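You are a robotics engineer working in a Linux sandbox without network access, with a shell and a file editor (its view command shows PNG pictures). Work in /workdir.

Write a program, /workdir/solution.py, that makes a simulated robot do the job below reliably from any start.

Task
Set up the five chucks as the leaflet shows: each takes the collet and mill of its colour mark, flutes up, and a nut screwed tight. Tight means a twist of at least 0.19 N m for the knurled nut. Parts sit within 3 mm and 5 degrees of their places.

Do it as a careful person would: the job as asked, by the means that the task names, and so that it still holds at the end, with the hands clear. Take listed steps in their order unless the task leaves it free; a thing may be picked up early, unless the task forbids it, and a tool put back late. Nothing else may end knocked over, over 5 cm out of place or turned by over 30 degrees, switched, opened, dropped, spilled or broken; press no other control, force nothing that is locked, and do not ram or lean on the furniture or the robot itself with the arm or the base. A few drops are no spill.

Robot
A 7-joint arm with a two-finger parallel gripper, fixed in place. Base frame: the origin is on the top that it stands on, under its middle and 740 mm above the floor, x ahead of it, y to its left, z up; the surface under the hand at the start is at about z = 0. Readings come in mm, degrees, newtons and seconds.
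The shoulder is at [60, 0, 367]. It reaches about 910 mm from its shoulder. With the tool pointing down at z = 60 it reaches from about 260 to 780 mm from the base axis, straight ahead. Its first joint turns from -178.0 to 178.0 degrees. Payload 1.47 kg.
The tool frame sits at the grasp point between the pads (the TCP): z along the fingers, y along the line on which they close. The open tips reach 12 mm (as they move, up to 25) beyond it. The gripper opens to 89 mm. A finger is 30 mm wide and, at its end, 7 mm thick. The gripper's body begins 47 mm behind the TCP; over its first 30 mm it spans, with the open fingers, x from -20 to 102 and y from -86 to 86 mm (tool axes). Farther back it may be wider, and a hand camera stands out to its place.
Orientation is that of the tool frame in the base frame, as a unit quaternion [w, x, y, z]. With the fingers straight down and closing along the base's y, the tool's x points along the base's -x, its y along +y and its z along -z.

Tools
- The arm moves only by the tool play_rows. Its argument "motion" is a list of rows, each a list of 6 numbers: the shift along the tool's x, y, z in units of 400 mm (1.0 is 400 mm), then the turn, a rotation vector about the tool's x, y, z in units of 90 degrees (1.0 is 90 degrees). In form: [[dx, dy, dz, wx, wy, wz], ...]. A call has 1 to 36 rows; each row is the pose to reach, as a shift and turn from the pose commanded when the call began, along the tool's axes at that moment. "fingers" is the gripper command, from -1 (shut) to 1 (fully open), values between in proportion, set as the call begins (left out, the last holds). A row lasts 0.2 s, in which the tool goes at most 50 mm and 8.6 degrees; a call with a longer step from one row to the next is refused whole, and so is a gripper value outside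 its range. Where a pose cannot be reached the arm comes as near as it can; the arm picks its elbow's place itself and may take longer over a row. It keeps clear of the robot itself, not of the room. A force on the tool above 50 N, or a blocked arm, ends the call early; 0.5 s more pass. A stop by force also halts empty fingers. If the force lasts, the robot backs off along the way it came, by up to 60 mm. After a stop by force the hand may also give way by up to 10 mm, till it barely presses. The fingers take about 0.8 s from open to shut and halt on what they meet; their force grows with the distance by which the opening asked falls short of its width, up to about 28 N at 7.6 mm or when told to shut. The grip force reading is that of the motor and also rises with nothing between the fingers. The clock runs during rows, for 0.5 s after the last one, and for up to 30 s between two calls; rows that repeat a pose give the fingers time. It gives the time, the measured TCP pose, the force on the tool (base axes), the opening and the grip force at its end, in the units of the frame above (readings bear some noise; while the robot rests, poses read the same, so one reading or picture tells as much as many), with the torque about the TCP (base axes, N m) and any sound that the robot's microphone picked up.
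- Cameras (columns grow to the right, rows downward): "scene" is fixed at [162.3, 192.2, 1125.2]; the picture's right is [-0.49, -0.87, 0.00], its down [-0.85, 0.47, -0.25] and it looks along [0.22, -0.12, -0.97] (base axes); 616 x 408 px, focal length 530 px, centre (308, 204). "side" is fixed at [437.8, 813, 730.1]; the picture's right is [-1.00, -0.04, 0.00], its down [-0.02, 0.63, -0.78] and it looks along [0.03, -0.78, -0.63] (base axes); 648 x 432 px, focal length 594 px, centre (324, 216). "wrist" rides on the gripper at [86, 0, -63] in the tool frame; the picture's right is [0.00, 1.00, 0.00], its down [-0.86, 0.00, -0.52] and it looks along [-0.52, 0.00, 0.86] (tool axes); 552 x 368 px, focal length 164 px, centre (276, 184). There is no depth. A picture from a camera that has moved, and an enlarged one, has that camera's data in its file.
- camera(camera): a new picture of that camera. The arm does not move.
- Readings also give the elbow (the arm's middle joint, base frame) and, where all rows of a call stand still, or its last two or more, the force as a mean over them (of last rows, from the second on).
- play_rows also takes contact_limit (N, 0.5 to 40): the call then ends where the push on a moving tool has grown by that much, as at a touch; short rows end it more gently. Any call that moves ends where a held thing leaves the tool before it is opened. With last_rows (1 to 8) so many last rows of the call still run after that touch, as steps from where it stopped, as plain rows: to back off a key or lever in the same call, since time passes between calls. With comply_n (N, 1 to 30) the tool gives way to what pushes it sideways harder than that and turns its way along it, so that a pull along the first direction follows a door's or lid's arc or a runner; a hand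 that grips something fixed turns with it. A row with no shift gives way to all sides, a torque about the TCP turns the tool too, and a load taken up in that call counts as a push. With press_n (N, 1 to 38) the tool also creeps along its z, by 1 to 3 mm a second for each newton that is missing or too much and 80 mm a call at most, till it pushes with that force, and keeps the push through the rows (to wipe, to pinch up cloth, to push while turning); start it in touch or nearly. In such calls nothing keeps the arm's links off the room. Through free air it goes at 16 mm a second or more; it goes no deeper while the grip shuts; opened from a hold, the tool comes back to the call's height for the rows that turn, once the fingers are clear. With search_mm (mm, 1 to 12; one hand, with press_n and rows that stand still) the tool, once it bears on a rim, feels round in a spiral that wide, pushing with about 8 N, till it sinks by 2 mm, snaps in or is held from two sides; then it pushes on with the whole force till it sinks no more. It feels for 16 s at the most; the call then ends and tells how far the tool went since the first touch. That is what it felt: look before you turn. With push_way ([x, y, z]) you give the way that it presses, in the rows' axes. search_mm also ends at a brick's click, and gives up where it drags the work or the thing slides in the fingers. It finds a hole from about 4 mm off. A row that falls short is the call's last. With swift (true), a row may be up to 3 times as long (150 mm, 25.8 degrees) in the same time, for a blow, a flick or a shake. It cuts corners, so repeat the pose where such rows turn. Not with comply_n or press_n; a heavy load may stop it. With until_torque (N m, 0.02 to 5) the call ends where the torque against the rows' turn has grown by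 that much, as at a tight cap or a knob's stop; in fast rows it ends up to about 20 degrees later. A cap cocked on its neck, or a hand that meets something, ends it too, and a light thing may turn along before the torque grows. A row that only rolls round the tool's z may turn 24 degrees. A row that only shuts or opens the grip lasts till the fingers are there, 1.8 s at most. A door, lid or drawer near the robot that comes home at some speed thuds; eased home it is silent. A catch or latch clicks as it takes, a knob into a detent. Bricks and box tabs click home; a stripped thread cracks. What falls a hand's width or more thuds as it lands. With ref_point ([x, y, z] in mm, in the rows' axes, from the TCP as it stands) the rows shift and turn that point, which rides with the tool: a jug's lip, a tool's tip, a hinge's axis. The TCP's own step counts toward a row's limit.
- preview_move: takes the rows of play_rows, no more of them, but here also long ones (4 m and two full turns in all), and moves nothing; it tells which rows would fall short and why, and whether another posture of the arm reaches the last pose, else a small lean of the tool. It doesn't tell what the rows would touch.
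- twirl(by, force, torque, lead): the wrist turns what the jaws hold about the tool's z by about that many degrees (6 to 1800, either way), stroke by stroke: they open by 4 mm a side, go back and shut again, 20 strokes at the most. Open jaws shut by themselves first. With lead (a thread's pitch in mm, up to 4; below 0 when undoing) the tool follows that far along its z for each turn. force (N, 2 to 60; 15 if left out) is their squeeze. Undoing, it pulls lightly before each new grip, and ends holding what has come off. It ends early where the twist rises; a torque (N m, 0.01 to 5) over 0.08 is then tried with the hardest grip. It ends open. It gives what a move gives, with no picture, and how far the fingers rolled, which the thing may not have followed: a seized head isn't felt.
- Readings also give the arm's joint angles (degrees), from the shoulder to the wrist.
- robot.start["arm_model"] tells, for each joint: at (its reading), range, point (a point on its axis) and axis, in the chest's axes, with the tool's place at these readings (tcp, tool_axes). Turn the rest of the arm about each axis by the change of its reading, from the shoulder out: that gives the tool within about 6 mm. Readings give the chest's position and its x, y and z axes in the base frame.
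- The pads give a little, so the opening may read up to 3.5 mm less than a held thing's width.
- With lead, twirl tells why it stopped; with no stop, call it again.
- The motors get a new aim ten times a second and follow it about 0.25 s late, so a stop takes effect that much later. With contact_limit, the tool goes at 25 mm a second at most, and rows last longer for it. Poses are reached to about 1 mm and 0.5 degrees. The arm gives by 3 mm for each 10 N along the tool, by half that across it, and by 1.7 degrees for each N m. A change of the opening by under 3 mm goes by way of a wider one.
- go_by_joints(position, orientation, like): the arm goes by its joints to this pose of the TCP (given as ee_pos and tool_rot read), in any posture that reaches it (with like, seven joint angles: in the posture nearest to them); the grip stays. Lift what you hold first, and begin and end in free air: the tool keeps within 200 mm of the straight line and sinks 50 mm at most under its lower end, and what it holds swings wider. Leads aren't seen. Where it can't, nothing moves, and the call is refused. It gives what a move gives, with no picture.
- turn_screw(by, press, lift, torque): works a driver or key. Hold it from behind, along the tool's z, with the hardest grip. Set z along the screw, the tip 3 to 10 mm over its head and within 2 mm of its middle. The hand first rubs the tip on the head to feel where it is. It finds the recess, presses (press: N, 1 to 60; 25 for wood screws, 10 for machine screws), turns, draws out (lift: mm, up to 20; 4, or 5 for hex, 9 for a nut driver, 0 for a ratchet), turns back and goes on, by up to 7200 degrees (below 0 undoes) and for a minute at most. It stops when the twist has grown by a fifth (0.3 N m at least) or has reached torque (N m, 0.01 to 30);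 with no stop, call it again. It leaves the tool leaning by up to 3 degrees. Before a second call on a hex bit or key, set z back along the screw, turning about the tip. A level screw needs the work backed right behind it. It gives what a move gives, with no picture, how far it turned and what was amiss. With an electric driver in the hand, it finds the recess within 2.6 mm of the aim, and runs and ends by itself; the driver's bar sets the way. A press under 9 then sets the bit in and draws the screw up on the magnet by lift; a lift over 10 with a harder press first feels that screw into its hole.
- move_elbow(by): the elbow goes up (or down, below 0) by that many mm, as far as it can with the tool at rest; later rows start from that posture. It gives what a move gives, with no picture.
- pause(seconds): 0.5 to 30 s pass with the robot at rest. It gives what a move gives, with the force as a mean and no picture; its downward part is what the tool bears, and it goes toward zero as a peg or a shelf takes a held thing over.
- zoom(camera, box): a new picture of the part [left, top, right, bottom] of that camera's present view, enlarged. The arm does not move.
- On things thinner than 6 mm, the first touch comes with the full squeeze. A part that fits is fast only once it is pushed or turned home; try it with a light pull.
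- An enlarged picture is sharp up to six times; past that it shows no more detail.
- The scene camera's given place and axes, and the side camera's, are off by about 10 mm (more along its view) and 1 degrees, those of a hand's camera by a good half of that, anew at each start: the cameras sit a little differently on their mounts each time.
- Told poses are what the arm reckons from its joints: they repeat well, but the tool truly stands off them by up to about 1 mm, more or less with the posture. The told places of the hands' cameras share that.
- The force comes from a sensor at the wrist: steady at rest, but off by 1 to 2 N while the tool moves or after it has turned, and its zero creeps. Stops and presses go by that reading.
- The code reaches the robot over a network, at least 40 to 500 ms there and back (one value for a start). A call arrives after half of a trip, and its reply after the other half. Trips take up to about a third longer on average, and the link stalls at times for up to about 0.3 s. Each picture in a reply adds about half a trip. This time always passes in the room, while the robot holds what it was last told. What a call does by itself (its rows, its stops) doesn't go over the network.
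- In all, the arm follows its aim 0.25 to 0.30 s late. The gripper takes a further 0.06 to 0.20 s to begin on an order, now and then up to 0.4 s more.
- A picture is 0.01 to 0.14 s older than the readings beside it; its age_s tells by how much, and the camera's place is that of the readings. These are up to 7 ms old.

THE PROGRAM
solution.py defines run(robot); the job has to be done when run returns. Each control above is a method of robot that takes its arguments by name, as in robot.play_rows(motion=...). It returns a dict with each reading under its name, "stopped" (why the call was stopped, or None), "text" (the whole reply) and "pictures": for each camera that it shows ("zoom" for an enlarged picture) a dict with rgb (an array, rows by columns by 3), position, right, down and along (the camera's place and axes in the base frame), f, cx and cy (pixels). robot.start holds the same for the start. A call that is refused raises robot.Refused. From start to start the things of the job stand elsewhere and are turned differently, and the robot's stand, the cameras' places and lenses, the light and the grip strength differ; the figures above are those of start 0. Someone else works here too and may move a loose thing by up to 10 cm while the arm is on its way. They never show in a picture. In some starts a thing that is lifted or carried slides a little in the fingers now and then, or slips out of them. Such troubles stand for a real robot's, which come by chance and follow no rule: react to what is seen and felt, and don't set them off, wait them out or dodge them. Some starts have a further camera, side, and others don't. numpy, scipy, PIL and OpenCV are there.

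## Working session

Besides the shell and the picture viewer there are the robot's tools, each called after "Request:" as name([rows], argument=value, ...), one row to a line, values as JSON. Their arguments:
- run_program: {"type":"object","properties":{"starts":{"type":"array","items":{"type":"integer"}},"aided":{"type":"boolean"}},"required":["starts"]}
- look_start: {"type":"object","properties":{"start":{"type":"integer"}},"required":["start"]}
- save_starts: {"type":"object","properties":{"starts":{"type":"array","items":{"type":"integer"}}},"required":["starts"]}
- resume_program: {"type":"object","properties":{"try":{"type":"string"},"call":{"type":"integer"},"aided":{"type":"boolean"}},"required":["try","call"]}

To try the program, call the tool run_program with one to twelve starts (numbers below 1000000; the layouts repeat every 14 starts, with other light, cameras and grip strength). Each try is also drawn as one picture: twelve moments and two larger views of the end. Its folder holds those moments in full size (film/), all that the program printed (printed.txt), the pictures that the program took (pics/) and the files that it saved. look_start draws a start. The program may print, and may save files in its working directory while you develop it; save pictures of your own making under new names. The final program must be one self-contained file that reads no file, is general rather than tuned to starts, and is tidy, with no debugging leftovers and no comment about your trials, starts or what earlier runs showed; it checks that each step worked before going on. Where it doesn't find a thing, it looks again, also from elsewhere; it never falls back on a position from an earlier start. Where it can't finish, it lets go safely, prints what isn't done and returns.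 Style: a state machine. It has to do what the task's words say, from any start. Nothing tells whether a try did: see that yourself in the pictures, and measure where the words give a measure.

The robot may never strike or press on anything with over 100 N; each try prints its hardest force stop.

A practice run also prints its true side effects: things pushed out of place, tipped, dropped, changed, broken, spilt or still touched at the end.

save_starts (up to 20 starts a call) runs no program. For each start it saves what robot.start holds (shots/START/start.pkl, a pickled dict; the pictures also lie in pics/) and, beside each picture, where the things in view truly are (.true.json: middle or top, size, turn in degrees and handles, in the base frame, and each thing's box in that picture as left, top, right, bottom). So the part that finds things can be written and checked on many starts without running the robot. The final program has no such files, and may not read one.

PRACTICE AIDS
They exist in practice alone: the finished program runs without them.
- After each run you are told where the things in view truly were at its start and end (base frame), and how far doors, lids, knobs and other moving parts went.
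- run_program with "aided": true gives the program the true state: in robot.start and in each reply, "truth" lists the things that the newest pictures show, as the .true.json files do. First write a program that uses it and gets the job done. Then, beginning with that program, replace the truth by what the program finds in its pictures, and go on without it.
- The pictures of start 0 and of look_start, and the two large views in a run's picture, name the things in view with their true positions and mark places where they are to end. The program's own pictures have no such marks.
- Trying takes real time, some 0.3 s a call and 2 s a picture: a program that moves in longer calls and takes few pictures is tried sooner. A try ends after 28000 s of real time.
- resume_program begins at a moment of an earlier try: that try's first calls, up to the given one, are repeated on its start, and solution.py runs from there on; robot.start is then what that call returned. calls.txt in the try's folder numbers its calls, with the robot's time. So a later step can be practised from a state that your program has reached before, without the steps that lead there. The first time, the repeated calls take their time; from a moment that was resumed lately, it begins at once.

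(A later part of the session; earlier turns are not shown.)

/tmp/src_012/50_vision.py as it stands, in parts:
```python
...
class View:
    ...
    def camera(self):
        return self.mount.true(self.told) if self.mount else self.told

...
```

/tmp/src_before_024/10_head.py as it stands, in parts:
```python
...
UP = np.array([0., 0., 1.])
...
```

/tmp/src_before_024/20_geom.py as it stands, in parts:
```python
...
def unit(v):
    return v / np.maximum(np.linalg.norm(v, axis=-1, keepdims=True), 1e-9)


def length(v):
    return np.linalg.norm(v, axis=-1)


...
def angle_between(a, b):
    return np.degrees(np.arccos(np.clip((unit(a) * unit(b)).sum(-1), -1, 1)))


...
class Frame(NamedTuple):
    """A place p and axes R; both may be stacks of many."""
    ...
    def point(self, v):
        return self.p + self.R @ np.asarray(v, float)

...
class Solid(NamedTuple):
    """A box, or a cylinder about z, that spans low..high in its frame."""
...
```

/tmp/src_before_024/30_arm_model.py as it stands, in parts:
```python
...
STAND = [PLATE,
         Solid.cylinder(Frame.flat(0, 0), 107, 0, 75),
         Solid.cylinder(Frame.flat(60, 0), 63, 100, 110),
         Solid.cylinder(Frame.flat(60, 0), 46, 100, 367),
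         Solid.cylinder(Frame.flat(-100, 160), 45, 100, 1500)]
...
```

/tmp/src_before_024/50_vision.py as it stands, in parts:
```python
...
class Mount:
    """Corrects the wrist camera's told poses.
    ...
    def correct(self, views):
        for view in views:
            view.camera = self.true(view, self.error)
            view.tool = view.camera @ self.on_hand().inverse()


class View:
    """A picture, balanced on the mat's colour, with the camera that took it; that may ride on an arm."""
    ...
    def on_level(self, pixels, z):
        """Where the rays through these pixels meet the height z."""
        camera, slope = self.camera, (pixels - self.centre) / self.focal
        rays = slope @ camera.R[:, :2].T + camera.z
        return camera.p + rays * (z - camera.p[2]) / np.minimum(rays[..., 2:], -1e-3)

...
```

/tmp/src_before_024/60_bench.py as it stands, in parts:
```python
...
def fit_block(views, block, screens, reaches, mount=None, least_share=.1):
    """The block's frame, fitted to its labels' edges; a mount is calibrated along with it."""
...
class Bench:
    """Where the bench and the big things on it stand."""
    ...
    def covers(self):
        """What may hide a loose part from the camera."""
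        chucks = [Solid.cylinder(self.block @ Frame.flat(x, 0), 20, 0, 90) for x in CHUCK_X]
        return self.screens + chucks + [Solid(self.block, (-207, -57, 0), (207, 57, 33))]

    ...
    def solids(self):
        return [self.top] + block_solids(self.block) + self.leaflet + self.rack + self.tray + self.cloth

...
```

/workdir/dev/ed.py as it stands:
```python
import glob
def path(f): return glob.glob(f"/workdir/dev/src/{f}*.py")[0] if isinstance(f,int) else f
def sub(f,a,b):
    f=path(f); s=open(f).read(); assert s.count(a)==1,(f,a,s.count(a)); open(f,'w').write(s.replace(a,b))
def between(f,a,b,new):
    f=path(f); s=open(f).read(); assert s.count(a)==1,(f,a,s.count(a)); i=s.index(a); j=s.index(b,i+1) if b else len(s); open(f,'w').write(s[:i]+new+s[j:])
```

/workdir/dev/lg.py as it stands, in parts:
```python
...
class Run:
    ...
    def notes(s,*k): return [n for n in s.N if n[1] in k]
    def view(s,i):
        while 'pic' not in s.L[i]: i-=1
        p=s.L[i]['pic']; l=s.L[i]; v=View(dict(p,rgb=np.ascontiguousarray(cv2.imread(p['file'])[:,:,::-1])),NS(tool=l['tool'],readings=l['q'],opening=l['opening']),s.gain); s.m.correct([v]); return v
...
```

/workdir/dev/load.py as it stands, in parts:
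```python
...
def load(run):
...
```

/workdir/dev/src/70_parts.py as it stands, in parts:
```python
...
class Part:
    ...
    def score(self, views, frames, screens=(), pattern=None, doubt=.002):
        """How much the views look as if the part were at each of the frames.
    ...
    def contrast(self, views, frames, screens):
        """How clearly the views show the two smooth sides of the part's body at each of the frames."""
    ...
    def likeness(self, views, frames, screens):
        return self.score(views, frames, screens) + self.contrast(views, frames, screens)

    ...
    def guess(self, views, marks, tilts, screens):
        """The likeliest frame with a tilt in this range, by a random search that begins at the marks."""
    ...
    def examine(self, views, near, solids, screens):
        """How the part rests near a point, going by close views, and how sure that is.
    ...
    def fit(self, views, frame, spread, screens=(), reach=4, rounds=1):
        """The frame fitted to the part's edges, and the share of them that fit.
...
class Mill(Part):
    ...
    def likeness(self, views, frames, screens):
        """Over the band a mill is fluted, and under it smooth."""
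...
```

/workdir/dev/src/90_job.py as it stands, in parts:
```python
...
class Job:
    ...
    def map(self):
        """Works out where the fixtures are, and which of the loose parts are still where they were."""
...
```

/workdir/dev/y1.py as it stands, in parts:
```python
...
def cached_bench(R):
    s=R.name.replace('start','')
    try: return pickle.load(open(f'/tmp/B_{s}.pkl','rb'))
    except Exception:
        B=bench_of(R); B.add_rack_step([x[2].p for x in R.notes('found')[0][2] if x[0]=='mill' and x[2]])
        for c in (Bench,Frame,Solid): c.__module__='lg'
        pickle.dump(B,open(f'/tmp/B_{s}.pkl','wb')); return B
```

View /workdir/view/b.png

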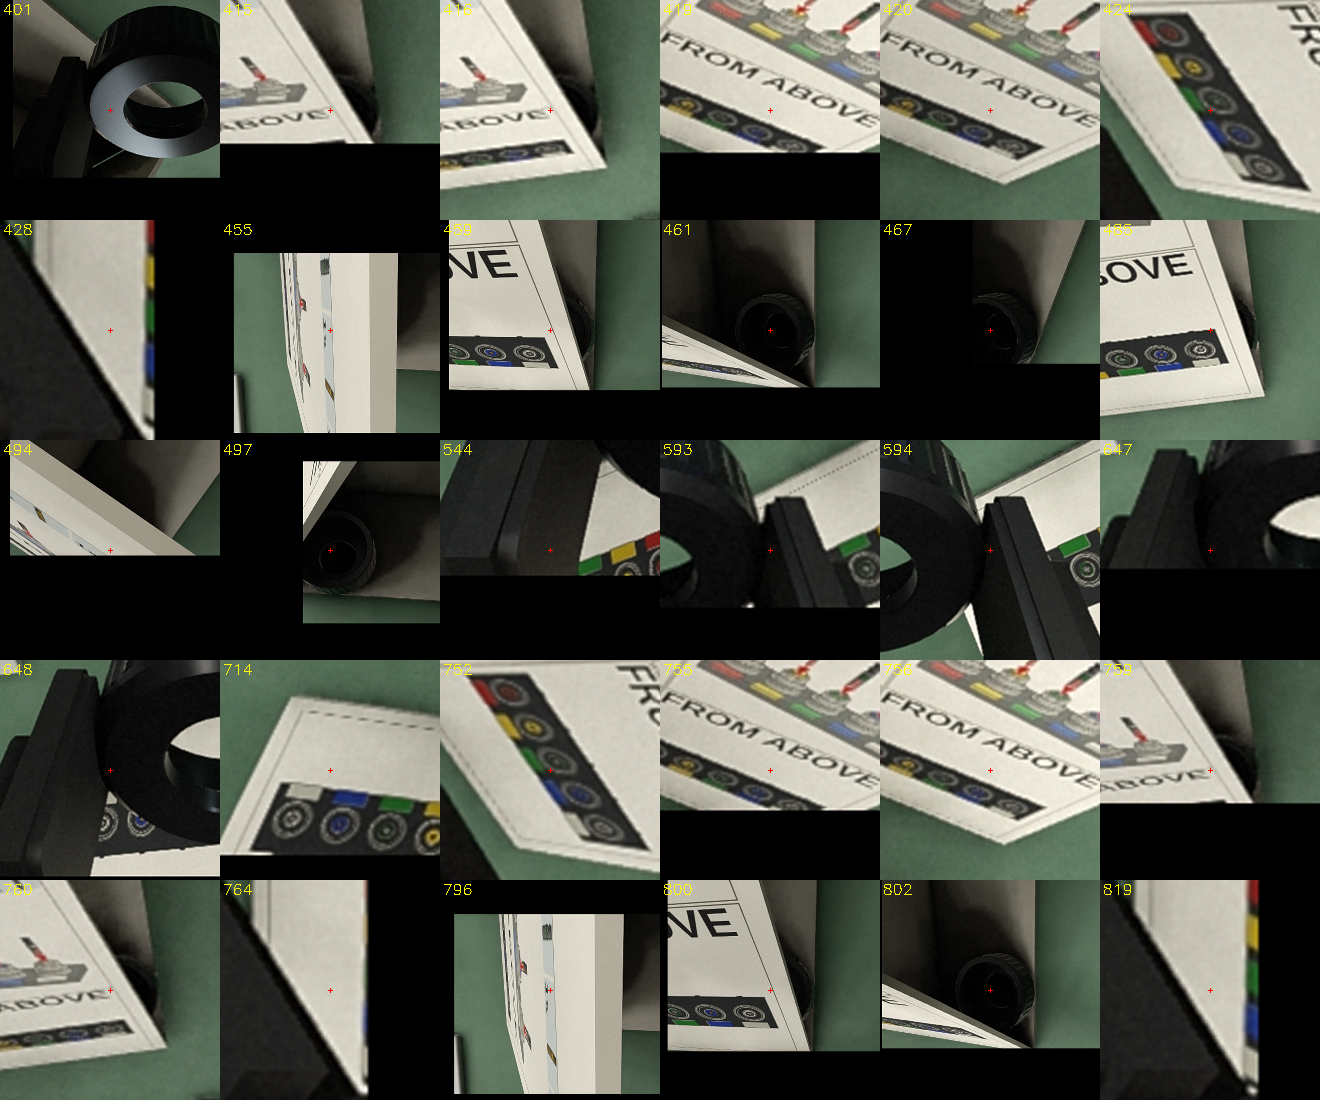

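View /workdir/view/a.png

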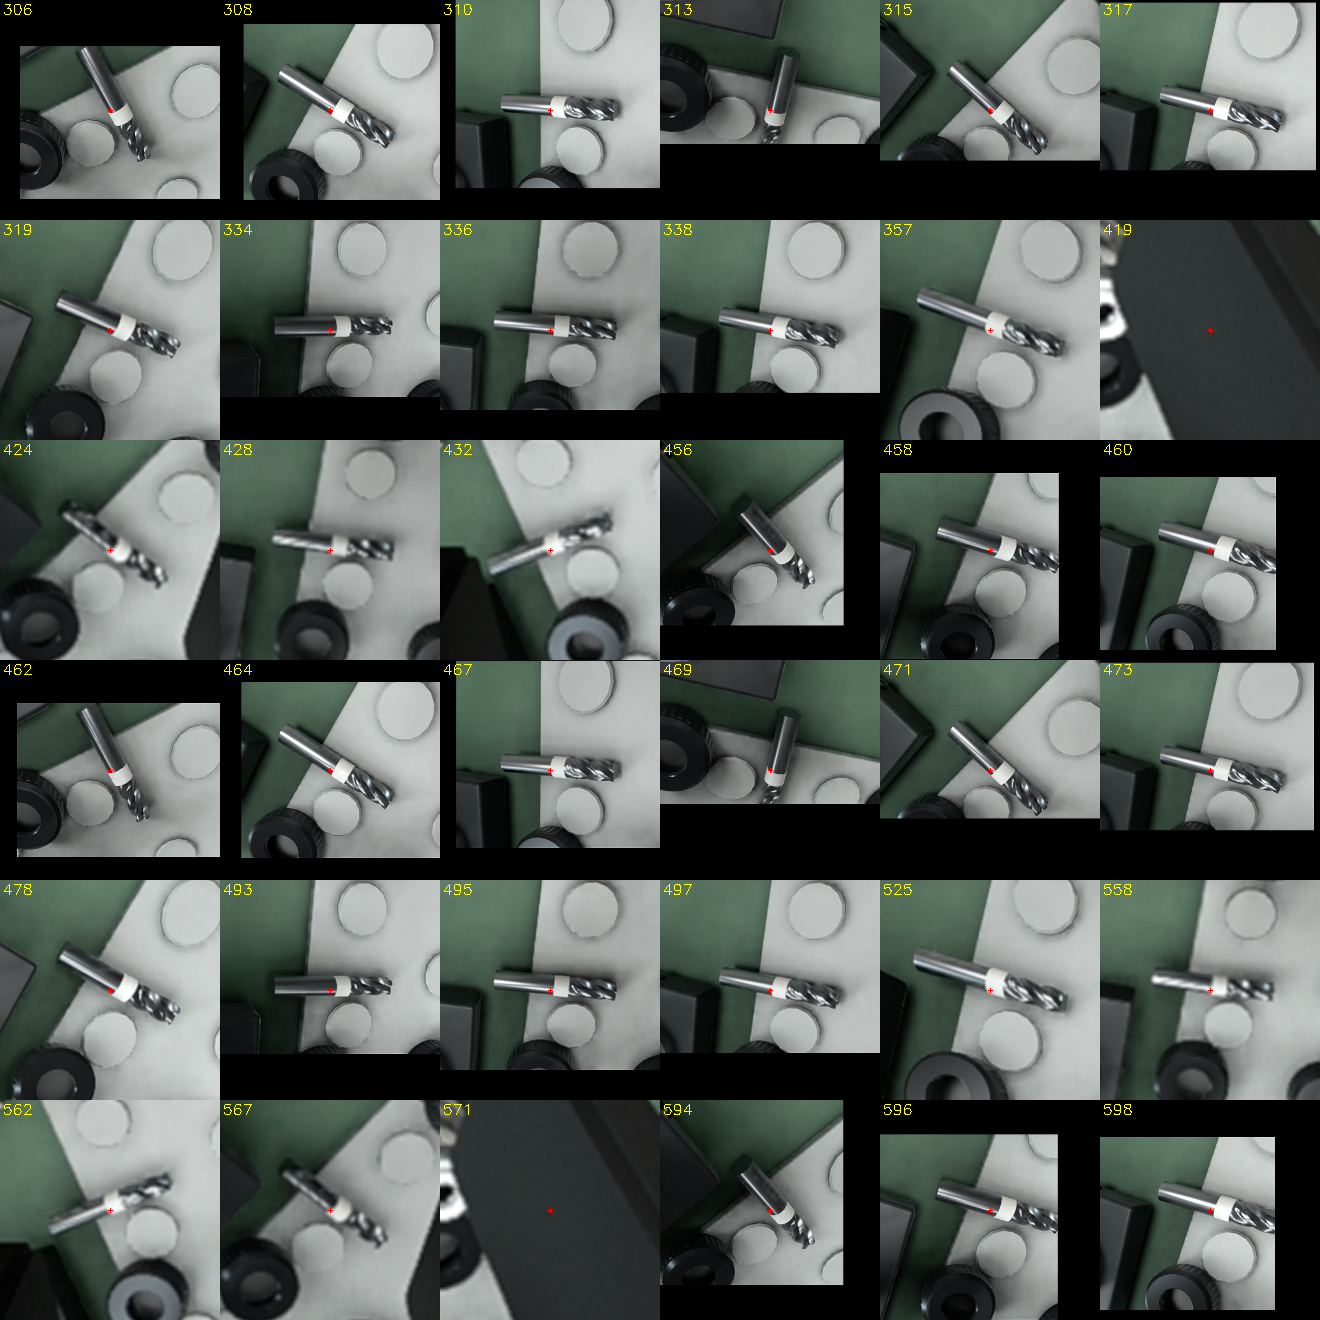

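```bash
cd /workdir/dev; cat load.py y1.py y2.py par.sh; cat hook4.py hook3.py | head -80; nproc; ls /workdir/runs | wc -l; ls /workdir/runs/*/log.pkl | wc -l; ls /tmp/*.pkl | head -30
```

```text
import pickle,cv2,glob,sys,os,json,numpy as np,time
sys.path.insert(0,'/workdir/dev')
from mont import mont
np.set_printoptions(precision=1,suppress=True,linewidth=170)
def src(pat='*'):
    return ''.join(open(f).read() for f in sorted(glob.glob(f'/workdir/dev/src/{pat}.py')))
def load(run):
    d=pickle.load(open(f'/workdir/runs/{run}/log.pkl','rb')); L=d['log']
    files=sorted(glob.glob(f'/workdir/runs/{run}/pics/*.png'),key=lambda f:int(os.path.basename(f).split('_')[0]))
    n0=int(os.path.basename(files[0]).split('_')[0])
    rest=[f for f in files if int(os.path.basename(f).split('_')[0])>n0 or not L[0]['reply']['pictures']]
    for i,l in enumerate(L):
        for c,p in l['reply']['pictures'].items():
            f=f'/workdir/runs/{run}/pics/{n0:03d}_{c}.png' if i==0 else rest.pop(0)
            p['rgb']=np.ascontiguousarray(cv2.imread(f)[:,:,::-1])
    load.notes=d['notes']
    return L
def show(ims,cols,name='a'):
    cv2.imwrite(f'/workdir/view/{name}.png',mont([np.ascontiguousarray(i[:,:,::-1]) if i.ndim==3 else np.dstack([i]*3) for i in ims],cols))
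from lg import *
def bench_of(R):
    S=R.notes('state'); i1=[n[0] for n in S if n[2]=='MAP'][0]
    return Bench([R.view(k) for k in range(i1) if R.L[k]['name']=='camera'],[R.view(k) for k in range(i1) if R.L[k]['name']=='zoom'])
if __name__=='__main__':
  for s in sys.argv[1:]:
    R=Run(s); B=bench_of(R); pickle.dump(None,open('/tmp/z','wb'))
    c=B.chuck('white'); p=Nut('white'); g=p.grip(); sol=B.solids()+STAND+B.walls()
    rel=round_about(c.moved(UP*85),g,7.5)
    print(s,c.p.round(),reach_of(c.p).round())
    for z in (0,40,91):
        t=rel.moved(UP*z)
        rolls=np.arange(-148,148,3.)
        qs=postures(Frame(t.p[:,None],t.R[:,None]),rolls).reshape(48,-1,7)
        out=[]
        for k in range(0,48,2):
            q=qs[k][usable(qs[k])]; q=q[link_frames(q)[3].p[:,2]>290]
            out.append(int(self_gap(link_frames(q)).max()) if len(q) else None)
        print(z,out)
    print('x heading',[int(bearing(*rel.R[k,1::-1,0])) for k in range(0,48,2)])
    print([ (n[0],n[2][0] if n[2] else None) for n in R.notes('place')][-7:])
def cached_bench(R):
    s=R.name.replace('start','')
    try: return pickle.load(open(f'/tmp/B_{s}.pkl','rb'))
    except Exception:
        B=bench_of(R); B.add_rack_step([x[2].p for x in R.notes('found')[0][2] if x[0]=='mill' and x[2]])
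        for c in (Bench,Frame,Solid): c.__module__='lg'
        pickle.dump(B,open(f'/tmp/B_{s}.pkl','wb')); return B
from lg import *
for reach,z in ((193,91),(200,60),(185,91),(215,91),(222,91)):
  for head in (0,90,135):
    t=Frame(np.array([60+reach,0,z*1.]),rot(2,head)@rot(0,180))
    qs=postures(t,np.arange(-175,175,1.)).reshape(-1,7); qs=qs[np.isfinite(qs).all(1)]
    qs=qs[(np.abs(qs[:,2])<115)&(link_frames(qs)[3].p[:,2]>290)&(np.abs(qs[:,4])<100)]
    m=joint_margin(qs); k=m.argmax(); k2=np.abs(qs[:,2]).argmin(); print(reach,z,head,m[k].round(1),qs[k].round(0),self_gap(link_frames(qs[k])).round(),qs[k2].round(0),self_gap(link_frames(qs[k2])).round())
R=Run('013_121')
for n in R.notes('place'):
    if n[2][2] is not None: print(n[0],round(n[2][0],1),np.round(n[2][2]))
print(max((l['q'][3],i) for i,l in enumerate(R.L)))
R=Run('013_122')
print(max((l['q'][3],i) for i,l in enumerate(R.L)), R.L[490]['q'])
#!/bin/bash
# usage: par.sh script.py args...  (splits args over 2 cpus)
s=$1; shift; export OMP_NUM_THREADS=1 OPENBLAS_NUM_THREADS=1
rm -f /tmp/par_*.txt
printf "%s\n" "$@" | xargs -P2 -I{} sh -c "python $s {} > /tmp/par_{}.txt 2>&1"
for a in "$@"; do if grep -q Traceback /tmp/par_$a.txt; then echo "FAIL $a"; tail -7 /tmp/par_$a.txt | cut -c1-200; break; fi; sed 's/np.float64//g;s/np.float32//g;s/array//g' /tmp/par_$a.txt; done


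# ---- development only: turns the nuts over first
_Job = Job
class Job(_Job):
    stage = defaultdict(int)
    def choose(self):
        for part in self.parts[:10] + self.parts[13:]: part.done = True
        return super().choose()
    def approach(self):
        global plan_transfer
        part, real = self.part, plan_transfer
        if self.stage[part] < 2:
            def fake(part, bench, solids):
                self.stage[part] = int(part.tilt() > 50)
                for lean in ((45, 38, 52), (135, -135, 142, -142, 128, -128))[self.stage[part]]:
                    pick = plan_pick(part, part.grip(lean), solids)
                    if pick.path: return Transfer(pick, 66, True)
                self.stage[part] = 2
                return real(part, bench, solids)
            plan_transfer = fake
        try: return super().approach()
        finally: plan_transfer = real
    def park(self):
        part, grip, solids = self.part, self.held.inverse(), self.obstacles()
        if self.stage[part] > 1: return super().park()
        self.stage[part] += 1
        tilt, up = ((90, 42), (170, 34))[self.stage[part] - 1]
        for place, yaw in product(list(parking_places(self.arm.tool.p, self.bench, solids))[:5], (0, 45, -45, 90, -90)):
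            target = Frame(place + UP * up, rot(2, azimuth_of(place) + yaw + 180) @ rot(1, tilt)) @ Frame(-UP * 11)
            plan = plan_place(part, grip, target, 50, solids)
            if plan.path: break
        note('flipping', tilt, up, yaw, plan)
        if not plan.path: return super().park()
        self.bring(plan)
        rest = plan.path[-1] @ self.held
        rest = rest.moved(-UP * part.rims(rest)[:, 2].min())
        self.way_out = [plan.path[1]]
        self.arm.move(plan.path[1]); self.lower(rest.p - UP * 8, rest.z)
        self.let_go(self.arm.tool @ self.held); self.back_out()
        if tilt == 90: return State.APPROACH
        part.lose()
        raise Trouble("turned over on purpose")


# ---- development only: exercises the rare paths
_Job = Job
class Job(_Job):
    faked = set()
    def once(self, key):
        new = key not in self.faked
        self.faked.add(key)
        return new
    def carry(self):
        part = self.part
        n = sum(p.done for p in self.parts if p.kind == part.kind)
        if n == 1 and self.once(part.kind):
            seated = [p for p in self.parts if self.at_seat(p)]
            self.bench.block = self.bench.block @ Frame.flat(*dict(collet=(25, -15, 4), mill=(-12, -6, 0), nut=(7, -5, 0))[part.kind])
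            for p in seated: p.frame = self.seat(p)
            print('faked block', part)
        if n == 4 and part.kind == 'nut':
            super().carry()
            return State.RETIRE
        return super().carry()
    def tighten(self):
        if self.part.turned > 400 and self.once('t'):
            raise Trouble('on purpose')
        return super().tighten()
2
128
95
/tmp/B_013_124.pkl
/tmp/B_014_126.pkl
/tmp/B_014_128.pkl
/tmp/B_014_131.pkl
/tmp/B_014_135.pkl
/tmp/B_014_137.pkl
/tmp/B_017_140.pkl
/tmp/B_017_141.pkl
/tmp/B_017_143.pkl
/tmp/B_017_145.pkl
/tmp/B_017_146.pkl
/tmp/B_018_147.pkl
/tmp/B_018_148.pkl
/tmp/B_018_153.pkl
/tmp/B_020_154.pkl
/tmp/B_020_156.pkl
/tmp/B_020_162.pkl
/tmp/B_020_166.pkl
/tmp/B_021_170.pkl
/tmp/B_021_172.pkl
/tmp/B_023_180.pkl
/tmp/B_023_181.pkl
/tmp/B_023_183.pkl
/tmp/B_023_191.pkl
/tmp/B_025_191.pkl
/tmp/B_027_184.pkl
/tmp/B_027_186.pkl
/tmp/B_027_188.pkl
/tmp/B_027_189.pkl
/tmp/B_027_190.pkl
```

```bash
cd /workdir/dev; grep -l "examine" *.py; ls -t *.py | head -20; ls -la /tmp/*.pkl | grep -v "B_0\|cal_" | head -20; cat e5.py | head -50
```

```text
d2.py
ev.py
m1.py
n1.py
n2.py
p2.py
t1.py
v1.py
w.py
x0.py
x1.py
x2.py
x3.py
x6.py
near.py
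f1.py
v1.py
hook4.py
t1.py
hook2.py
n4.py
n3.py
n2.py
n1.py
final.py
hook3.py
lg.py
p3.py
p2.py
cb.py
p1.py
y1.py
ok.py
hook.py
-rw-r--r-- 1 agent agent    3564 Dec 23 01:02 /tmp/bench0.pkl
-rw-r--r-- 1 agent agent    3807 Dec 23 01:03 /tmp/bench1.pkl
-rw-r--r-- 1 agent agent    3078 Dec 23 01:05 /tmp/bench10.pkl
-rw-r--r-- 1 agent agent    3321 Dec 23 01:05 /tmp/bench12.pkl
-rw-r--r-- 1 agent agent    3321 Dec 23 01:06 /tmp/bench13.pkl
-rw-r--r-- 1 agent agent    3564 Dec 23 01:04 /tmp/bench2.pkl
-rw-r--r-- 1 agent agent    3321 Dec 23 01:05 /tmp/bench3.pkl
-rw-r--r-- 1 agent agent    3321 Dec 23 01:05 /tmp/bench4.pkl
-rw-r--r-- 1 agent agent    3078 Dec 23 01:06 /tmp/bench5.pkl
-rw-r--r-- 1 agent agent    3078 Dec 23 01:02 /tmp/bench6.pkl
-rw-r--r-- 1 agent agent    3078 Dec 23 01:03 /tmp/bench8.pkl
-rw-r--r-- 1 agent agent    3321 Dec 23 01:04 /tmp/bench9.pkl
-rw-r--r-- 1 agent agent    2079 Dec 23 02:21 /tmp/c1_010_13.pkl
-rw-r--r-- 1 agent agent    9340 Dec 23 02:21 /tmp/c1_010_2.pkl
-rw-r--r-- 1 agent agent    7804 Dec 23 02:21 /tmp/c1_010_3.pkl
-rw-r--r-- 1 agent agent    8612 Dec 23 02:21 /tmp/c1_010_4.pkl
-rw-r--r-- 1 agent agent    9853 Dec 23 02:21 /tmp/c1_010_7.pkl
-rw-r--r-- 1 agent agent   11190 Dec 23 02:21 /tmp/c1_010_8.pkl
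-rw-r--r-- 1 agent agent     838 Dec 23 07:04 /tmp/ex_013_124.pkl
-rw-r--r-- 1 agent agent    8343 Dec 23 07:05 /tmp/ex_014_126.pkl
def run(robot):
    a=A(robot); rng=np.random.RandomState(int(a.p[0]*10)); a.grip(fing(66)); out=[]
    a.move(a.p+[0,0,60]); home=planar(15,400,330,0); a.goq(home)
    while len(out)<22:
        yaw=rng.uniform(-70,70); tilt=rng.uniform(-45,5); flip=rng.rand()<.25
        R=rv([0,0,yaw])@rv([0,-tilt,0])@down(0 if flip else 180)
        p=np.array([rng.uniform(160,260),rng.uniform(0,120),rng.choice([45,45,115])])
        Q=ik(p,R,np.arange(-150,150,3.)).reshape(-1,7); Q=Q[((Q>LO+12)&(Q<HI-12)).all(1)]
        Q=Q[(fk(Q)[2][0][:,2]>480)&(np.abs(Q[:,2])<110)]
        if not len(Q): continue
        q=Q[rng.randint(len(Q))]; d=selfrep(q,66)[0][0]; H=place(fk(q)[6],hand(66))
        if not 25<d<40 or (H[:,2]-hand(66)[:,3]).min()<12 or H[:,1].min()<-50: continue
        try:
            r=a.goq(q)
        except robot.Refused as e:
            out.append(('ref',q,str(e))); print('ref',selfrep(q,66)[:2],str(e)[:30]); continue
        if r['stopped']: print(r['stopped'])
        q0=a.q; p0=a.p; v=np.array([60,0,p[2]])-p; v*=50/np.linalg.norm(v)
        r=a.move(p+v,R,step=5); msg=r.get('out of reach, approached as far as the arm can')
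        a.up(robot.pause(seconds=.5))
        out.append(('lim',a.q,msg,q0,p+v,R))
        a.move(p0,R)
        try: a.goq(home)
        except robot.Refused: pass
    pickle.dump(out,open('lim.pkl','wb'))
```

```bash
cd /workdir/dev; cmp ../solution.py /tmp/final_v1.py && echo "solution = v1"; for f in x0.py x1.py x6.py; do echo "## $f"; cat $f; done; ls /tmp/ex_*
```

```text
solution = v1
## x0.py
# gathers the close looks of runs into a data set
from k1 import *
D=[]
for s in sys.argv[2:]:
    R=Run(s); seen=[]
    for n in R.notes('examine'):
        p=KIND[n[2]](n[3]); mark=n[7] if len(n)>7 else n[4].point(UP*p.mark)
        zs=[k for k in range(n[0]) if R.L[k]['name']=='zoom'][-(n[8] if len(n)>7 else 2):]
        T=[t for k in zs for t in R.L[k]['reply'].get('truth',[]) if n[2] in t['name'] and (n[2]=='nut' or t['name'].startswith(n[3])) and length(mark-t['centre'])<45]
        key=(n[2],n[3],tuple(np.round(T[0]['centre'])) if T else tuple((mark/20).round()))
        if key in seen: continue
        seen.append(key); D.append((s,n[0],n[2],n[3],mark,zs,T[0] if T else None))
pickle.dump(D,open(sys.argv[1],'wb')); print(len(D),sum(d[-1] is not None for d in D))
## x1.py
from k1 import *
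D=pickle.load(open(os.environ.get('DS','/tmp/x012.pkl'),'rb')); s=sys.argv[1]; R=Run(s); no=[]
for _,i,kind,col,mark,zs,t in [d for d in D if d[0]==s]:
    if kind=='nut' and not hasattr(Nut,'body'): continue
    p=KIND[kind](col); V=[R.view(k) for k in zs]; t0=time.time()
    fr=p.examine(V,mark,[]); n=NOTES[-1]; f=n[4]
    if t:
        e=f.point(UP*p.height/2)-t['centre']; a=angle_between(f.z,UP)
        if os.environ.get('ALL') or fr is None or length(e)>2.5 or abs(a-t['tilt'])>4: print(s[-3:],i,kind,col,t['tilt'],'OK ' if fr else 'NONE',e,round(a),*[np.round(x,2).tolist() for x in n[-1]])
        else: no.append('+%.2f/%.2f'%n[5:7])
    else: no.append(('FALSE%d '%i if fr else '-')+'%.2f/%.2f'%n[5:7])
print('  ',*no)
## x6.py
from lg import *
from trc import fmt
def case(a):
    s,i=a.split('@'); R=Run(s); d=[d for d in pickle.load(open(f'/tmp/ex_{s}.pkl','rb')) if d['i']==int(i)][0]; B=pickle.load(open(f'/tmp/B_{s}.pkl','rb'))
    return dict(collet=Collet,mill=Mill,nut=Nut)[d['kind']](d['col']),[R.view(k) for k in d['idx']],B,d
if __name__=='__main__':
  for a in sys.argv[1:]:
    p,V,B,d=case(a); del NOTES[:]; p.examine(V,d['near'],B.solids()+STAND,B.covers())
    for n in NOTES: print(*map(fmt,n[1:]))
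/tmp/ex_013_124.pkl
/tmp/ex_014_126.pkl
/tmp/ex_014_128.pkl
/tmp/ex_014_131.pkl
/tmp/ex_014_135.pkl
/tmp/ex_014_137.pkl
```

```bash
cd /workdir/dev; mkdir -p /tmp/ds; cat > dsl.py <<'E'
from lg import *
KIND=dict(collet=Collet,mill=Mill,nut=Nut)
def pf(f): return (f.p,f.R)
def pv(v): return dict(camera=pf(v.camera),told=pf(v.told),focal=v.focal,centre=v.centre,tool=pf(v.tool),readings=v.readings,opening=v.opening,raw=v.raw,gain=v.gain)
def uv(d):
    v=View.__new__(View); v.__dict__.update(d); v.masks={}
    for k in('camera','told','tool'): setattr(v,k,Frame(*d[k]))
    return v
def ps(S): return [(pf(s.frame),)+tuple(s[1:]) for s in S]
def us(S): return [Solid(Frame(*s[0]),*s[1:]) for s in S]
def case(name):
    d=pickle.load(open(f'/tmp/ds/{name}.pkl','rb')); return NS(**dict(d,views=[uv(v) for v in d['views']],solids=us(d['solids']),screens=us(d['screens']),part=KIND[d['kind']](d['colour'])))
def save(name,kind,colour,near,V,B,truth): pickle.dump(dict(name=name,kind=kind,colour=colour,near=near,views=[pv(v) for v in V],solids=ps(B.solids()+STAND),screens=ps(B.covers()),truth=truth),open(f'/tmp/ds/{name}.pkl','wb'))
E
cat > ds.py <<'E'
from dsl import *
from y1 import cached_bench
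s=sys.argv[1]; R=Run(s); seen=[]; B=None
for n in R.notes('examine'):
    if len(n)<9: continue
    near=n[7]; zs=[k for k in range(n[0]) if 'pic' in R.L[k]][-n[8]:]
    if not any('truth' in R.L[k]['reply'] for k in zs): continue
    T=[t for k in zs for t in R.L[k]['reply'].get('truth',[]) if n[2] in t['name'] and (n[2]=='nut' or t['name'].startswith(n[3])) and length(near-t['centre'])<90]
    t=min(T,key=lambda t:length(near-t['centre']),default=None)
    key=(n[2],n[3],tuple(np.round(t['centre'])) if t else tuple((near/30).round()))
    if seen.count(key)>=(2 if t else 1): continue
    seen.append(key); B=B or cached_bench(R)
    save(f"{s.replace('start','')}_{n[0]}",n[2],n[3],near,[R.view(k) for k in zs],B,t and dict(centre=t['centre'],tilt=t['tilt']))
print(s,len(seen))
E
runs=$(ls /workdir/runs/*/log.pkl | awk -F/ '{print $4}' | awk -F_ '$1>=13'); time bash par.sh ds.py $runs | awk '{printf "%s ", $0}'; ls /tmp/ds | wc -l
```

```text
013_start121 0 013_start122 0 013_start123 0 013_start124 1 014_start126 13 014_start128 4 014_start131 11 014_start135 42 014_start137 11 017_start140 3 017_start141 2 017_start142 0 017_start143 2 017_start144 0 017_start145 27 017_start146 1 018_start147 6 018_start148 2 018_start149 0 018_start150 0 018_start151 1 018_start152 1 018_start153 4 019_start147 3 020_start154 25 020_start156 7 020_start157 6 020_start162 9 020_start164 3 020_start166 16 021_start170 30 021_start171 3 021_start172 16 022_start171 3 022_start172 4 022_start173 0 022_start174 0 022_start175 0 022_start176 0 022_start177 0 022_start178 2 023_start179 8 023_start180 36 023_start181 7 023_start182 17 023_start183 22 023_start185 17 023_start187 10 023_start191 17 FAIL 024_start191   File "/workdir/dev/ds.py", line 3, in <module>     s=sys.argv[1]; R=Run(s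); seen=[]; B=None                      ~~~^^^   File "/workdir/dev/lg.py", line 14, in __init__     n0=int(os.path.basename(files[0]).split('_')[0]); rest=[f for f in files if int(os.path.basename(f).split('_')[0])>n0 or not s.L[0]['reply']['pictures']]                             ~~~~~^^^ IndexError: list index out of range 549
real	2m11.235s
user	3m49.681s
sys	0m26.980s
```

```bash
cd /workdir/dev; cat > ds2.py <<'E'
# close looks of runs without a log: ds2.py RUN kind colour x y z tilt groups...
from dsl import *
class Plain:
    def __init__(s,run):
        s.fs={int(os.path.basename(f).split('_')[0]):f for f in sorted(glob.glob(f'/workdir/runs/{run}/pics/*.json')) if 'wrist' in f or 'zoom' in f}
        s.m=Mount(); s.m.offsets=[np.zeros(3)]; s.m.SPREAD=np.repeat([6,.7,1e-4],[3,3,7]); s.gain=1.
        ks=sorted(s.fs); W=[k for k in ks if 'wrist' in s.fs[k] and 0<k<60]
        wide=[s.view(k,88) for k in W]; s.gain=np.median([v.gain*np.ones(3) for v in wide],0)
        Z=[k for k in ks if 'zoom' in s.fs[k]][:2*len(W)+6]; V=[s.view(k,88) for k in Z]
        B=Bench(wide,V); fit_block(V,B.block,B.screens,(30,22,14,10,7,4,4,2,1.5),s.m); s.m.correct(wide); s.B=Bench(wide,V)
    def view(s,k,o):
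        j=json.load(open(s.fs[k])); j['rgb']=np.ascontiguousarray(cv2.imread(s.fs[k][:-4]+'png')[:,:,::-1])
        v=View(j,NS(tool=None,readings=np.zeros(7),opening=o),s.gain); s.m.correct([v]); return v
if __name__=='__main__':
    run,kind,col=sys.argv[1:4]; P=Plain(run); c=np.array(list(map(float,sys.argv[4:7]))); print(P.B.block.p)
    for g in sys.argv[8:]:
        ks=list(map(int,g.split(','))); V=[P.view(k,2*KIND[kind](col).radius+10) for k in ks]
        A=0;b=0
        for v in V:
            r=unit(v.on_level(np.array([276.,184]),0)-v.camera.p); M=np.eye(3)-np.outer(r,r); A=A+M; b=b+M@v.camera.p
        near=np.linalg.solve(A,b); print(ks,near)
        save(f"{run.replace('start','')}_{ks[-1]}",kind,col,near,V,P.B,dict(centre=c,tilt=float(sys.argv[7])))
E
ls ../runs/029_start212/pics/*zoom.png | xargs -n1 basename | cut -d_ -f1 | sort -n | awk '$1>235 && $1<360' | tr '\n' ' '; ./py ds2.py 029_start212 mill white 106 -320 15 90 306,308,310 313,315,317 334,336,338 456,458,460
cat > dv.py <<'E'
# dv.py TAG part/of [filter]: runs examine on the data set
from dsl import *
tag=sys.argv[1]; i,n=map(int,sys.argv[2].split('/')); flt=sys.argv[3] if len(sys.argv)>3 else 'True'
out={}
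for f in sorted(glob.glob('/tmp/ds/*.pkl'))[i::n]:
    c=case(os.path.basename(f)[:-4]); kind,colour,name=c.kind,c.colour,c.name
    if not eval(flt): continue
    t0=time.process_time(); fr,sure=c.part.examine(c.views,c.near,c.solids,c.screens)
    mid=fr.point(UP*c.part.height/2)
    out[name]=dict(kind=kind,colour=colour,sure=float(sure),mid=mid,z=fr.z,frame=pf(fr),tilt=angle_between(fr.z,UP),truth=c.truth,near=c.near,t=time.process_time()-t0)
pickle.dump(out,open(f'/tmp/dv_{tag}_{i}.pkl','wb'))
E
cat > dv.sh <<'E'
#!/bin/bash
cd /workdir/dev; export OMP_NUM_THREADS=1 OPENBLAS_NUM_THREADS=1
python dv.py $1 0/2 "$2" & python dv.py $1 1/2 "$2"; wait
E
chmod +x dv.sh; cat > dg.py <<'E'
from dsl import *
for a in sys.argv[1:]:
    c=case(a); del NOTES[:]; t0=time.time(); c.part.examine(c.views,c.near,c.solids,c.screens); print(a,c.truth,round(time.time()-t0,1))
    for n in NOTES: print('  ',*map(fmt,n[1:]))
E
./py dg.py 029_212_310 029_212_317 029_212_338 029_212_460
```

```text
244 252 259 261 263 268 269 272 273 276 277 281 282 286 288 290 292 296 299 304 306 308 310 313 315 317 319 321 324 327 331 334 336 338 342 344 346 348 350 353 357 [ 369.1 -246.9    0. ]
[306, 308, 310] [  82.2 -328.4   -5.8]
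[313, 315, 317] [ 136.3 -322.7  -10.5]
[334, 336, 338] [ 106.5 -373.9   96.1]
[456, 458, 460] [ 153.5 -292.6   16.1]
029_212_310 {'centre': array([ 106., -320.,   15.]), 'tilt': 90.0} 6.6
   guess <[116.4, -282.7, -23.0] z[0.0, 0.0, 1.0]> 0.46 0.14 -0.019999999552965164
   guess <[21.7, -289.6, 34.1] z[0.97, 0.23, 0.0]> 0.33 0.09 0.009999999776482582
   guess <[72.3, -270.1, 79.2] z[0.0, 0.0, -1.0]> 0.27 0.16 0.0
   guess <[24.4, -294.0, 47.2] z[0.89, 0.33, -0.3]> 0.3 0.07 0.009999999776482582
   examine mill white <[24.4, -294.0, 47.2] z[0.89, 0.33, -0.3]> -0.01 0 [82.19, -328.38, -5.75] 3
029_212_317 {'centre': array([ 106., -320.,   15.]), 'tilt': 90.0} 5.3
   guess <[119.3, -274.6, -27.8] z[-0.0, 0.0, 1.0]> 0.35 0.11 -0.009999999776482582
   guess <[77.0, -262.2, 26.5] z[0.12, -0.99, 0.0]> 0.17 0.15 -0.07999999821186066
   guess <[116.7, -306.5, 60.3] z[0.0, 0.0, -1.0]> 0.14 0.19 0.03999999910593033
   guess <[85.9, -255.8, 23.9] z[-0.11, -0.93, -0.34]> 0.23 0.11 -0.10000000149011612
   examine mill white <[77.0, -262.2, 26.5] z[0.12, -0.99, 0.0]> 0.2 0 [136.33, -322.71, -10.49] 3
029_212_338 {'centre': array([ 106., -320.,   15.]), 'tilt': 90.0} 7.0
   guess <[95.5, -404.5, 40.9] z[-0.0, -0.0, 1.0]> 0.34 0.08 0.10000000149011612
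   guess <[95.9, -395.3, 53.8] z[0.01, 1.0, 0.0]> 0.14 0.22 -0.0
   guess <[83.3, -312.5, 178.9] z[0.0, 0.0, -1.0]> 0.0 0.08 0.0
   guess <[47.2, -308.3, 138.7] z[0.95, -0.26, -0.2]> 0.14 0.14 -0.07999999821186066
   examine mill white <[95.9, -395.3, 53.8] z[0.01, 1.0, 0.0]> 0.04 0 [106.53, -373.86, 96.14] 3
029_212_460 {'centre': array([ 106., -320.,   15.]), 'tilt': 90.0} 6.0
   guess <[129.4, -319.9, -40.5] z[-0.0, -0.0, 1.0]> 0.51 0.36 0.09000000357627869
   guess <[104.3, -231.4, 67.8] z[0.93, -0.38, -0.0]> 0.32 0.19 0.0
   guess <[155.5, -241.9, 106.3] z[-0.0, -0.0, -1.0]> 0.31 0.13 0.0
   guess <[115.4, -238.8, 84.7] z[0.83, -0.06, -0.56]> 0.4 0.19 0.0
   examine mill white <[104.3, -231.4, 67.8] z[0.93, -0.38, -0.0]> 0.36 0 [153.48, -292.6, 16.13] 3
```

```bash
cd /workdir/dev; cat > dh.py <<'E'
from dsl import *
for a in sys.argv[1:]:
    c=case(a); p=c.part; rng=np.random.default_rng(0)
    marks=rng.normal([101,-321,15],2.5,(2000,3)); f=p.guess(c.views,marks,(90,90),c.screens)
    g,share=p.fit(c.views,f,(3,3,3,1,.01),c.screens,reach=3,rounds=2)
    print(a,fmt(f),fmt(g),'share',round(share,2),'score',fmt(p.score(c.views,g,c.screens)),'contrast',fmt(p.contrast(c.views,g,c.screens)),'like',fmt(p.likeness(c.views,f,c.screens)),fmt(p.likeness(c.views,g,c.screens)))
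E
./py dh.py 029_212_310 029_212_317 029_212_338 029_212_460
./py - <<'E'
from dsl import *
import collections
C=collections.Counter()
for f in sorted(glob.glob('/tmp/ds/*.pkl')):
    d=pickle.load(open(f,'rb')); C[d['kind'],d['colour']=='white' and d['kind']!='nut',bool(d['truth'])]+=1
    if d['colour']=='white' and d['kind']!='nut' and d['truth']: print(d['name'],d['kind'],d['truth'],round(length(d['near']-d['truth']['centre'])))
print(C)
E
```

```text
029_212_310 <[148.4, -322.8, 13.1] z[-1.0, 0.01, 0.0]> <[148.0, -320.0, 14.2] z[-1.0, -0.02, -0.0]> share 0.5 score 0.22 contrast 0.2800000011920929 like 0.87 0.62
029_212_317 <[147.2, -323.1, 14.4] z[-1.0, 0.0, 0.0]> <[147.8, -319.2, 14.3] z[-1.0, -0.04, -0.0]> share 0.54 score 0.38 contrast 0.3499999940395355 like 0.97 0.81
029_212_338 <[148.2, -319.1, 12.2] z[-1.0, -0.03, 0.0]> <[147.8, -319.1, 13.9] z[-1.0, -0.04, -0.0]> share 0.81 score 0.53 contrast 0.4000000059604645 like 1.09 0.99
029_212_460 <[148.3, -319.3, 15.4] z[-1.0, -0.04, 0.0]> <[147.8, -319.6, 14.2] z[-1.0, -0.04, -0.0]> share 0.55 score 0.32 contrast 0.41999998688697815 like 0.95 0.88
013_124_116 collet {'centre': [490.0, 403.0, 20.0], 'tilt': 0} 64
014_126_199 collet {'centre': [460.0, -23.0, 14.0], 'tilt': 82} 8
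014_126_205 collet {'centre': [460.0, -23.0, 14.0], 'tilt': 82} 21
014_126_229 collet {'centre': [482.0, -51.0, 14.0], 'tilt': 82} 46
014_126_276 collet {'centre': [482.0, -51.0, 14.0], 'tilt': 82} 12
014_131_147 collet {'centre': [457.0, 144.0, 100.0], 'tilt': 35} 54
014_131_193 collet {'centre': [457.0, 144.0, 100.0], 'tilt': 35} 10
014_137_124 collet {'centre': [506.0, 310.0, 20.0], 'tilt': 0} 10
014_137_422 mill {'centre': [535.0, -38.0, 7.0], 'tilt': 90} 40
014_137_431 mill {'centre': [535.0, -38.0, 7.0], 'tilt': 90} 4
014_137_565 mill {'centre': [519.0, -11.0, 7.0], 'tilt': 90} 31
018_147_210 collet {'centre': [874.0, 221.0, 14.0], 'tilt': 82} 88
018_147_231 collet {'centre': [871.0, 224.0, 14.0], 'tilt': 82} 58
018_147_288 collet {'centre': [871.0, 224.0, 14.0], 'tilt': 82} 74
018_148_98 collet {'centre': [418.0, 173.0, 20.0], 'tilt': 0} 87
018_152_116 collet {'centre': [505.0, 439.0, 20.0], 'tilt': 0} 68
018_153_397 collet {'centre': [656.0, -598.0, 20.0], 'tilt': 0} 13
018_153_401 collet {'centre': [656.0, -598.0, 20.0], 'tilt': 0} 14
020_154_216 collet {'centre': [611.0, 167.0, 25.0], 'tilt': 0} 51
020_154_509 mill {'centre': [183.0, -43.0, 7.0], 'tilt': 90} 4
020_154_518 mill {'centre': [183.0, -43.0, 7.0], 'tilt': 90} 4
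020_166_583 mill {'centre': [415.0, -52.0, 23.0], 'tilt': 66} 25
021_170_498 mill {'centre': [70.0, -334.0, 15.0], 'tilt': 90} 21
021_170_511 mill {'centre': [94.0, -342.0, 15.0], 'tilt': 90} 13
021_170_556 mill {'centre': [94.0, -342.0, 15.0], 'tilt': 90} 41
021_172_488 mill {'centre': [578.0, 234.0, 60.0], 'tilt': 0} 49
021_172_556 mill {'centre': [578.0, 234.0, 60.0], 'tilt': 0} 40
023_179_373 mill {'centre': [485.0, 189.0, 7.0], 'tilt': 90} 7
023_179_388 mill {'centre': [560.0, 111.0, 7.0], 'tilt': 90} 12
023_180_191 collet {'centre': [603.0, 461.0, 20.0], 'tilt': 0} 89
023_181_240 collet {'centre': [152.0, -335.0, 14.0], 'tilt': 82} 70
023_181_284 collet {'centre': [152.0, -335.0, 14.0], 'tilt': 82} 7
023_185_750 mill {'centre': [481.0, -48.0, 7.0], 'tilt': 90} 4
023_185_850 mill {'centre': [541.0, 40.0, 7.0], 'tilt': 90} 5
023_187_466 mill {'centre': [626.0, 172.0, 60.0], 'tilt': 0} 50
023_191_331 mill {'centre': [652.0, 284.0, 36.0], 'tilt': 90} 45
027_188_176 collet {'centre': [875.0, 112.0, 14.0], 'tilt': 82} 55
027_188_209 collet {'centre': [503.0, 385.0, 14.0], 'tilt': 82} 23
027_190_125 collet {'centre': [320.0, -263.0, 20.0], 'tilt': 180} 10
027_190_163 collet {'centre': [320.0, -263.0, 20.0], 'tilt': 180} 54
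027_190_184 collet {'centre': [329.0, -301.0, 20.0], 'tilt': 180} 34
027_190_228 collet {'centre': [329.0, -301.0, 20.0], 'tilt': 180} 10
027_193_295 mill {'centre': [708.0, 184.0, 48.0], 'tilt': 0} 51
027_193_74 collet {'centre': [429.0, 290.0, 14.0], 'tilt': 82} 23
027_194_168 collet {'centre': [369.0, 369.0, 14.0], 'tilt': 82} 15
027_194_355 mill {'centre': [655.0, 189.0, 60.0], 'tilt': 0} 56
027_194_373 mill {'centre': [653.0, 237.0, 24.0], 'tilt': 90} 53
029_212_310 mill {'centre': array([ 106., -320.,   15.]), 'tilt': 90.0} 33
029_212_317 mill {'centre': array([ 106., -320.,   15.]), 'tilt': 90.0} 40
029_212_338 mill {'centre': array([ 106., -320.,   15.]), 'tilt': 90.0} 97
029_212_460 mill {'centre': array([ 106., -320.,   15.]), 'tilt': 90.0} 55
Counter({('nut', False, False): 121, ('nut', False, True): 104, ('mill', False, True): 78, ('collet', False, True): 50, ('mill', True, False): 43, ('mill', False, False): 42, ('collet', True, False): 36, ('collet', False, False): 28, ('collet', True, True): 27, ('mill', True, True): 24})
```

```bash
cd /workdir/dev; cp -r src /tmp/src_v1; cat > dr2.py <<'E'
# dr2.py TAG [TAG2]: scores / compares results
import pickle,sys,numpy as np,collections
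def get(t): return {**pickle.load(open(f'/tmp/dv_{t}_0.pkl','rb')),**pickle.load(open(f'/tmp/dv_{t}_1.pkl','rb'))}
def verdict(r):
    t=r['truth']; right=bool(t) and np.linalg.norm(r['mid']-t['centre'])<4.5 and abs(r['tilt']-t['tilt'])<14
    inreach=bool(t) and np.linalg.norm(r['near']-t['centre'])<60
    if right: return 'hit' if r['sure']>.7 else 'weak' if r['sure']>.55 else 'tooweak'
    if r['sure']>.7: return 'FALSE'
    if r['sure']>.55: return 'weakfalse'
    return 'miss' if inreach else 'none'
A=[get(t) for t in sys.argv[1:]]; keys=[k for k in A[-1] if k in A[0]]
for t,R in zip(sys.argv[1:],A): print(t,dict(sorted(collections.Counter(verdict(R[k]) for k in keys).items())),'t',np.mean([R[k]['t'] for k in keys]).round(1))
for k in sorted(keys):
    v=[verdict(R[k]) for R in A]
    if (len(set(v))>1 if len(A)>1 else v[0] not in('hit','none')):
        r=A[-1][k]; print(k,r['kind'],r['colour'],[(a,round(R[k]['sure'],2)) for a,R in zip(v,A)],r['mid'].round().tolist(),round(r['tilt']),r['truth'] and (list(map(int,r['truth']['centre'])),r['truth']['tilt'],round(np.linalg.norm(r['near']-r['truth']['centre']))))
E
time ./dv.sh base "kind=='mill' or kind=='collet' and colour=='white'"; python dr2.py base
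```

```text
Still running in the background as job /tmp/bash_jobs.1000/e1a328608a9e (pid 31918).
```

```bash
cat /tmp/bash_jobs.1000/e1a328608a9e/stdout /tmp/bash_jobs.1000/e1a328608a9e/stderr
```

```text
base {'FALSE': 1, 'hit': 107, 'miss': 14, 'none': 121, 'tooweak': 1, 'weak': 3, 'weakfalse': 3} t 4.6
014_126_564 mill yellow [('miss', 0.1)] [625.0, 35.0, 7.0] 90 ([630, 35, 4], 90, 10)
017_145_242 mill blue [('weak', 0.69)] [638.0, 247.0, 45.0] 0 ([638, 248, 43], 0, 16)
018_153_392 collet white [('FALSE', 1.17)] [656.0, -598.0, 19.0] 0 None
020_166_235 mill red [('miss', -0.1)] [684.0, 390.0, -0.0] 90 ([684, 388, 6], 90, 17)
020_166_242 mill red [('weak', 0.67)] [685.0, 388.0, 6.0] 90 ([684, 388, 6], 90, 66)
020_166_266 mill red [('tooweak', 0.1)] [681.0, 390.0, 9.0] 90 ([681, 388, 6], 90, 6)
020_166_313 mill red [('miss', 0.22)] [677.0, 388.0, 10.0] 90 ([681, 388, 6], 90, 49)
021_170_454 mill white [('weakfalse', 0.55)] [124.0, -227.0, 50.0] 90 None
021_170_498 mill white [('miss', 0.1)] [36.0, -317.0, 38.0] 90 ([70, -334, 15], 90, 21)
021_170_511 mill white [('weakfalse', 0.55)] [115.0, -333.0, 7.0] 90 ([94, -342, 15], 90, 13)
021_170_556 mill white [('miss', 0.52)] [115.0, -333.0, 8.0] 90 ([94, -342, 15], 90, 41)
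021_170_639 mill white [('weakfalse', 0.64)] [525.0, -422.0, 67.0] 90 None
027_190_163 collet white [('miss', 0.46)] [320.0, -274.0, 35.0] 82 ([320, -263, 20], 180, 54)
027_190_228 collet white [('miss', 0.4)] [328.0, -299.0, 18.0] 0 ([329, -301, 20], 180, 10)
027_194_293 mill blue [('weak', 0.7)] [661.0, 315.0, 45.0] 0 ([662, 313, 43], 0, 16)
027_195_802 mill red [('miss', 0.06)] [818.0, -150.0, 11.0] 90 ([810, -155, 6], 90, 22)
027_195_817 mill red [('miss', 0.17)] [813.0, -171.0, 38.0] 90 ([810, -155, 6], 90, 5)
027_195_878 mill red [('miss', 0.11)] [803.0, -203.0, 5.0] 90 ([809, -165, 6], 90, 26)
027_195_929 mill red [('miss', 0.1)] [805.0, -203.0, 7.0] 90 ([809, -165, 6], 90, 39)
029_212_310 mill white [('miss', -0.01)] [63.0, -280.0, 34.0] 108 ([106, -320, 15], 90.0, 33)
029_212_317 mill white [('miss', 0.2)] [82.0, -305.0, 26.0] 90 ([106, -320, 15], 90.0, 40)
029_212_460 mill white [('miss', 0.36)] [144.0, -248.0, 68.0] 90 ([106, -320, 15], 90.0, 55)

real	9m50.507s
user	18m29.216s
sys	0m42.745s
```

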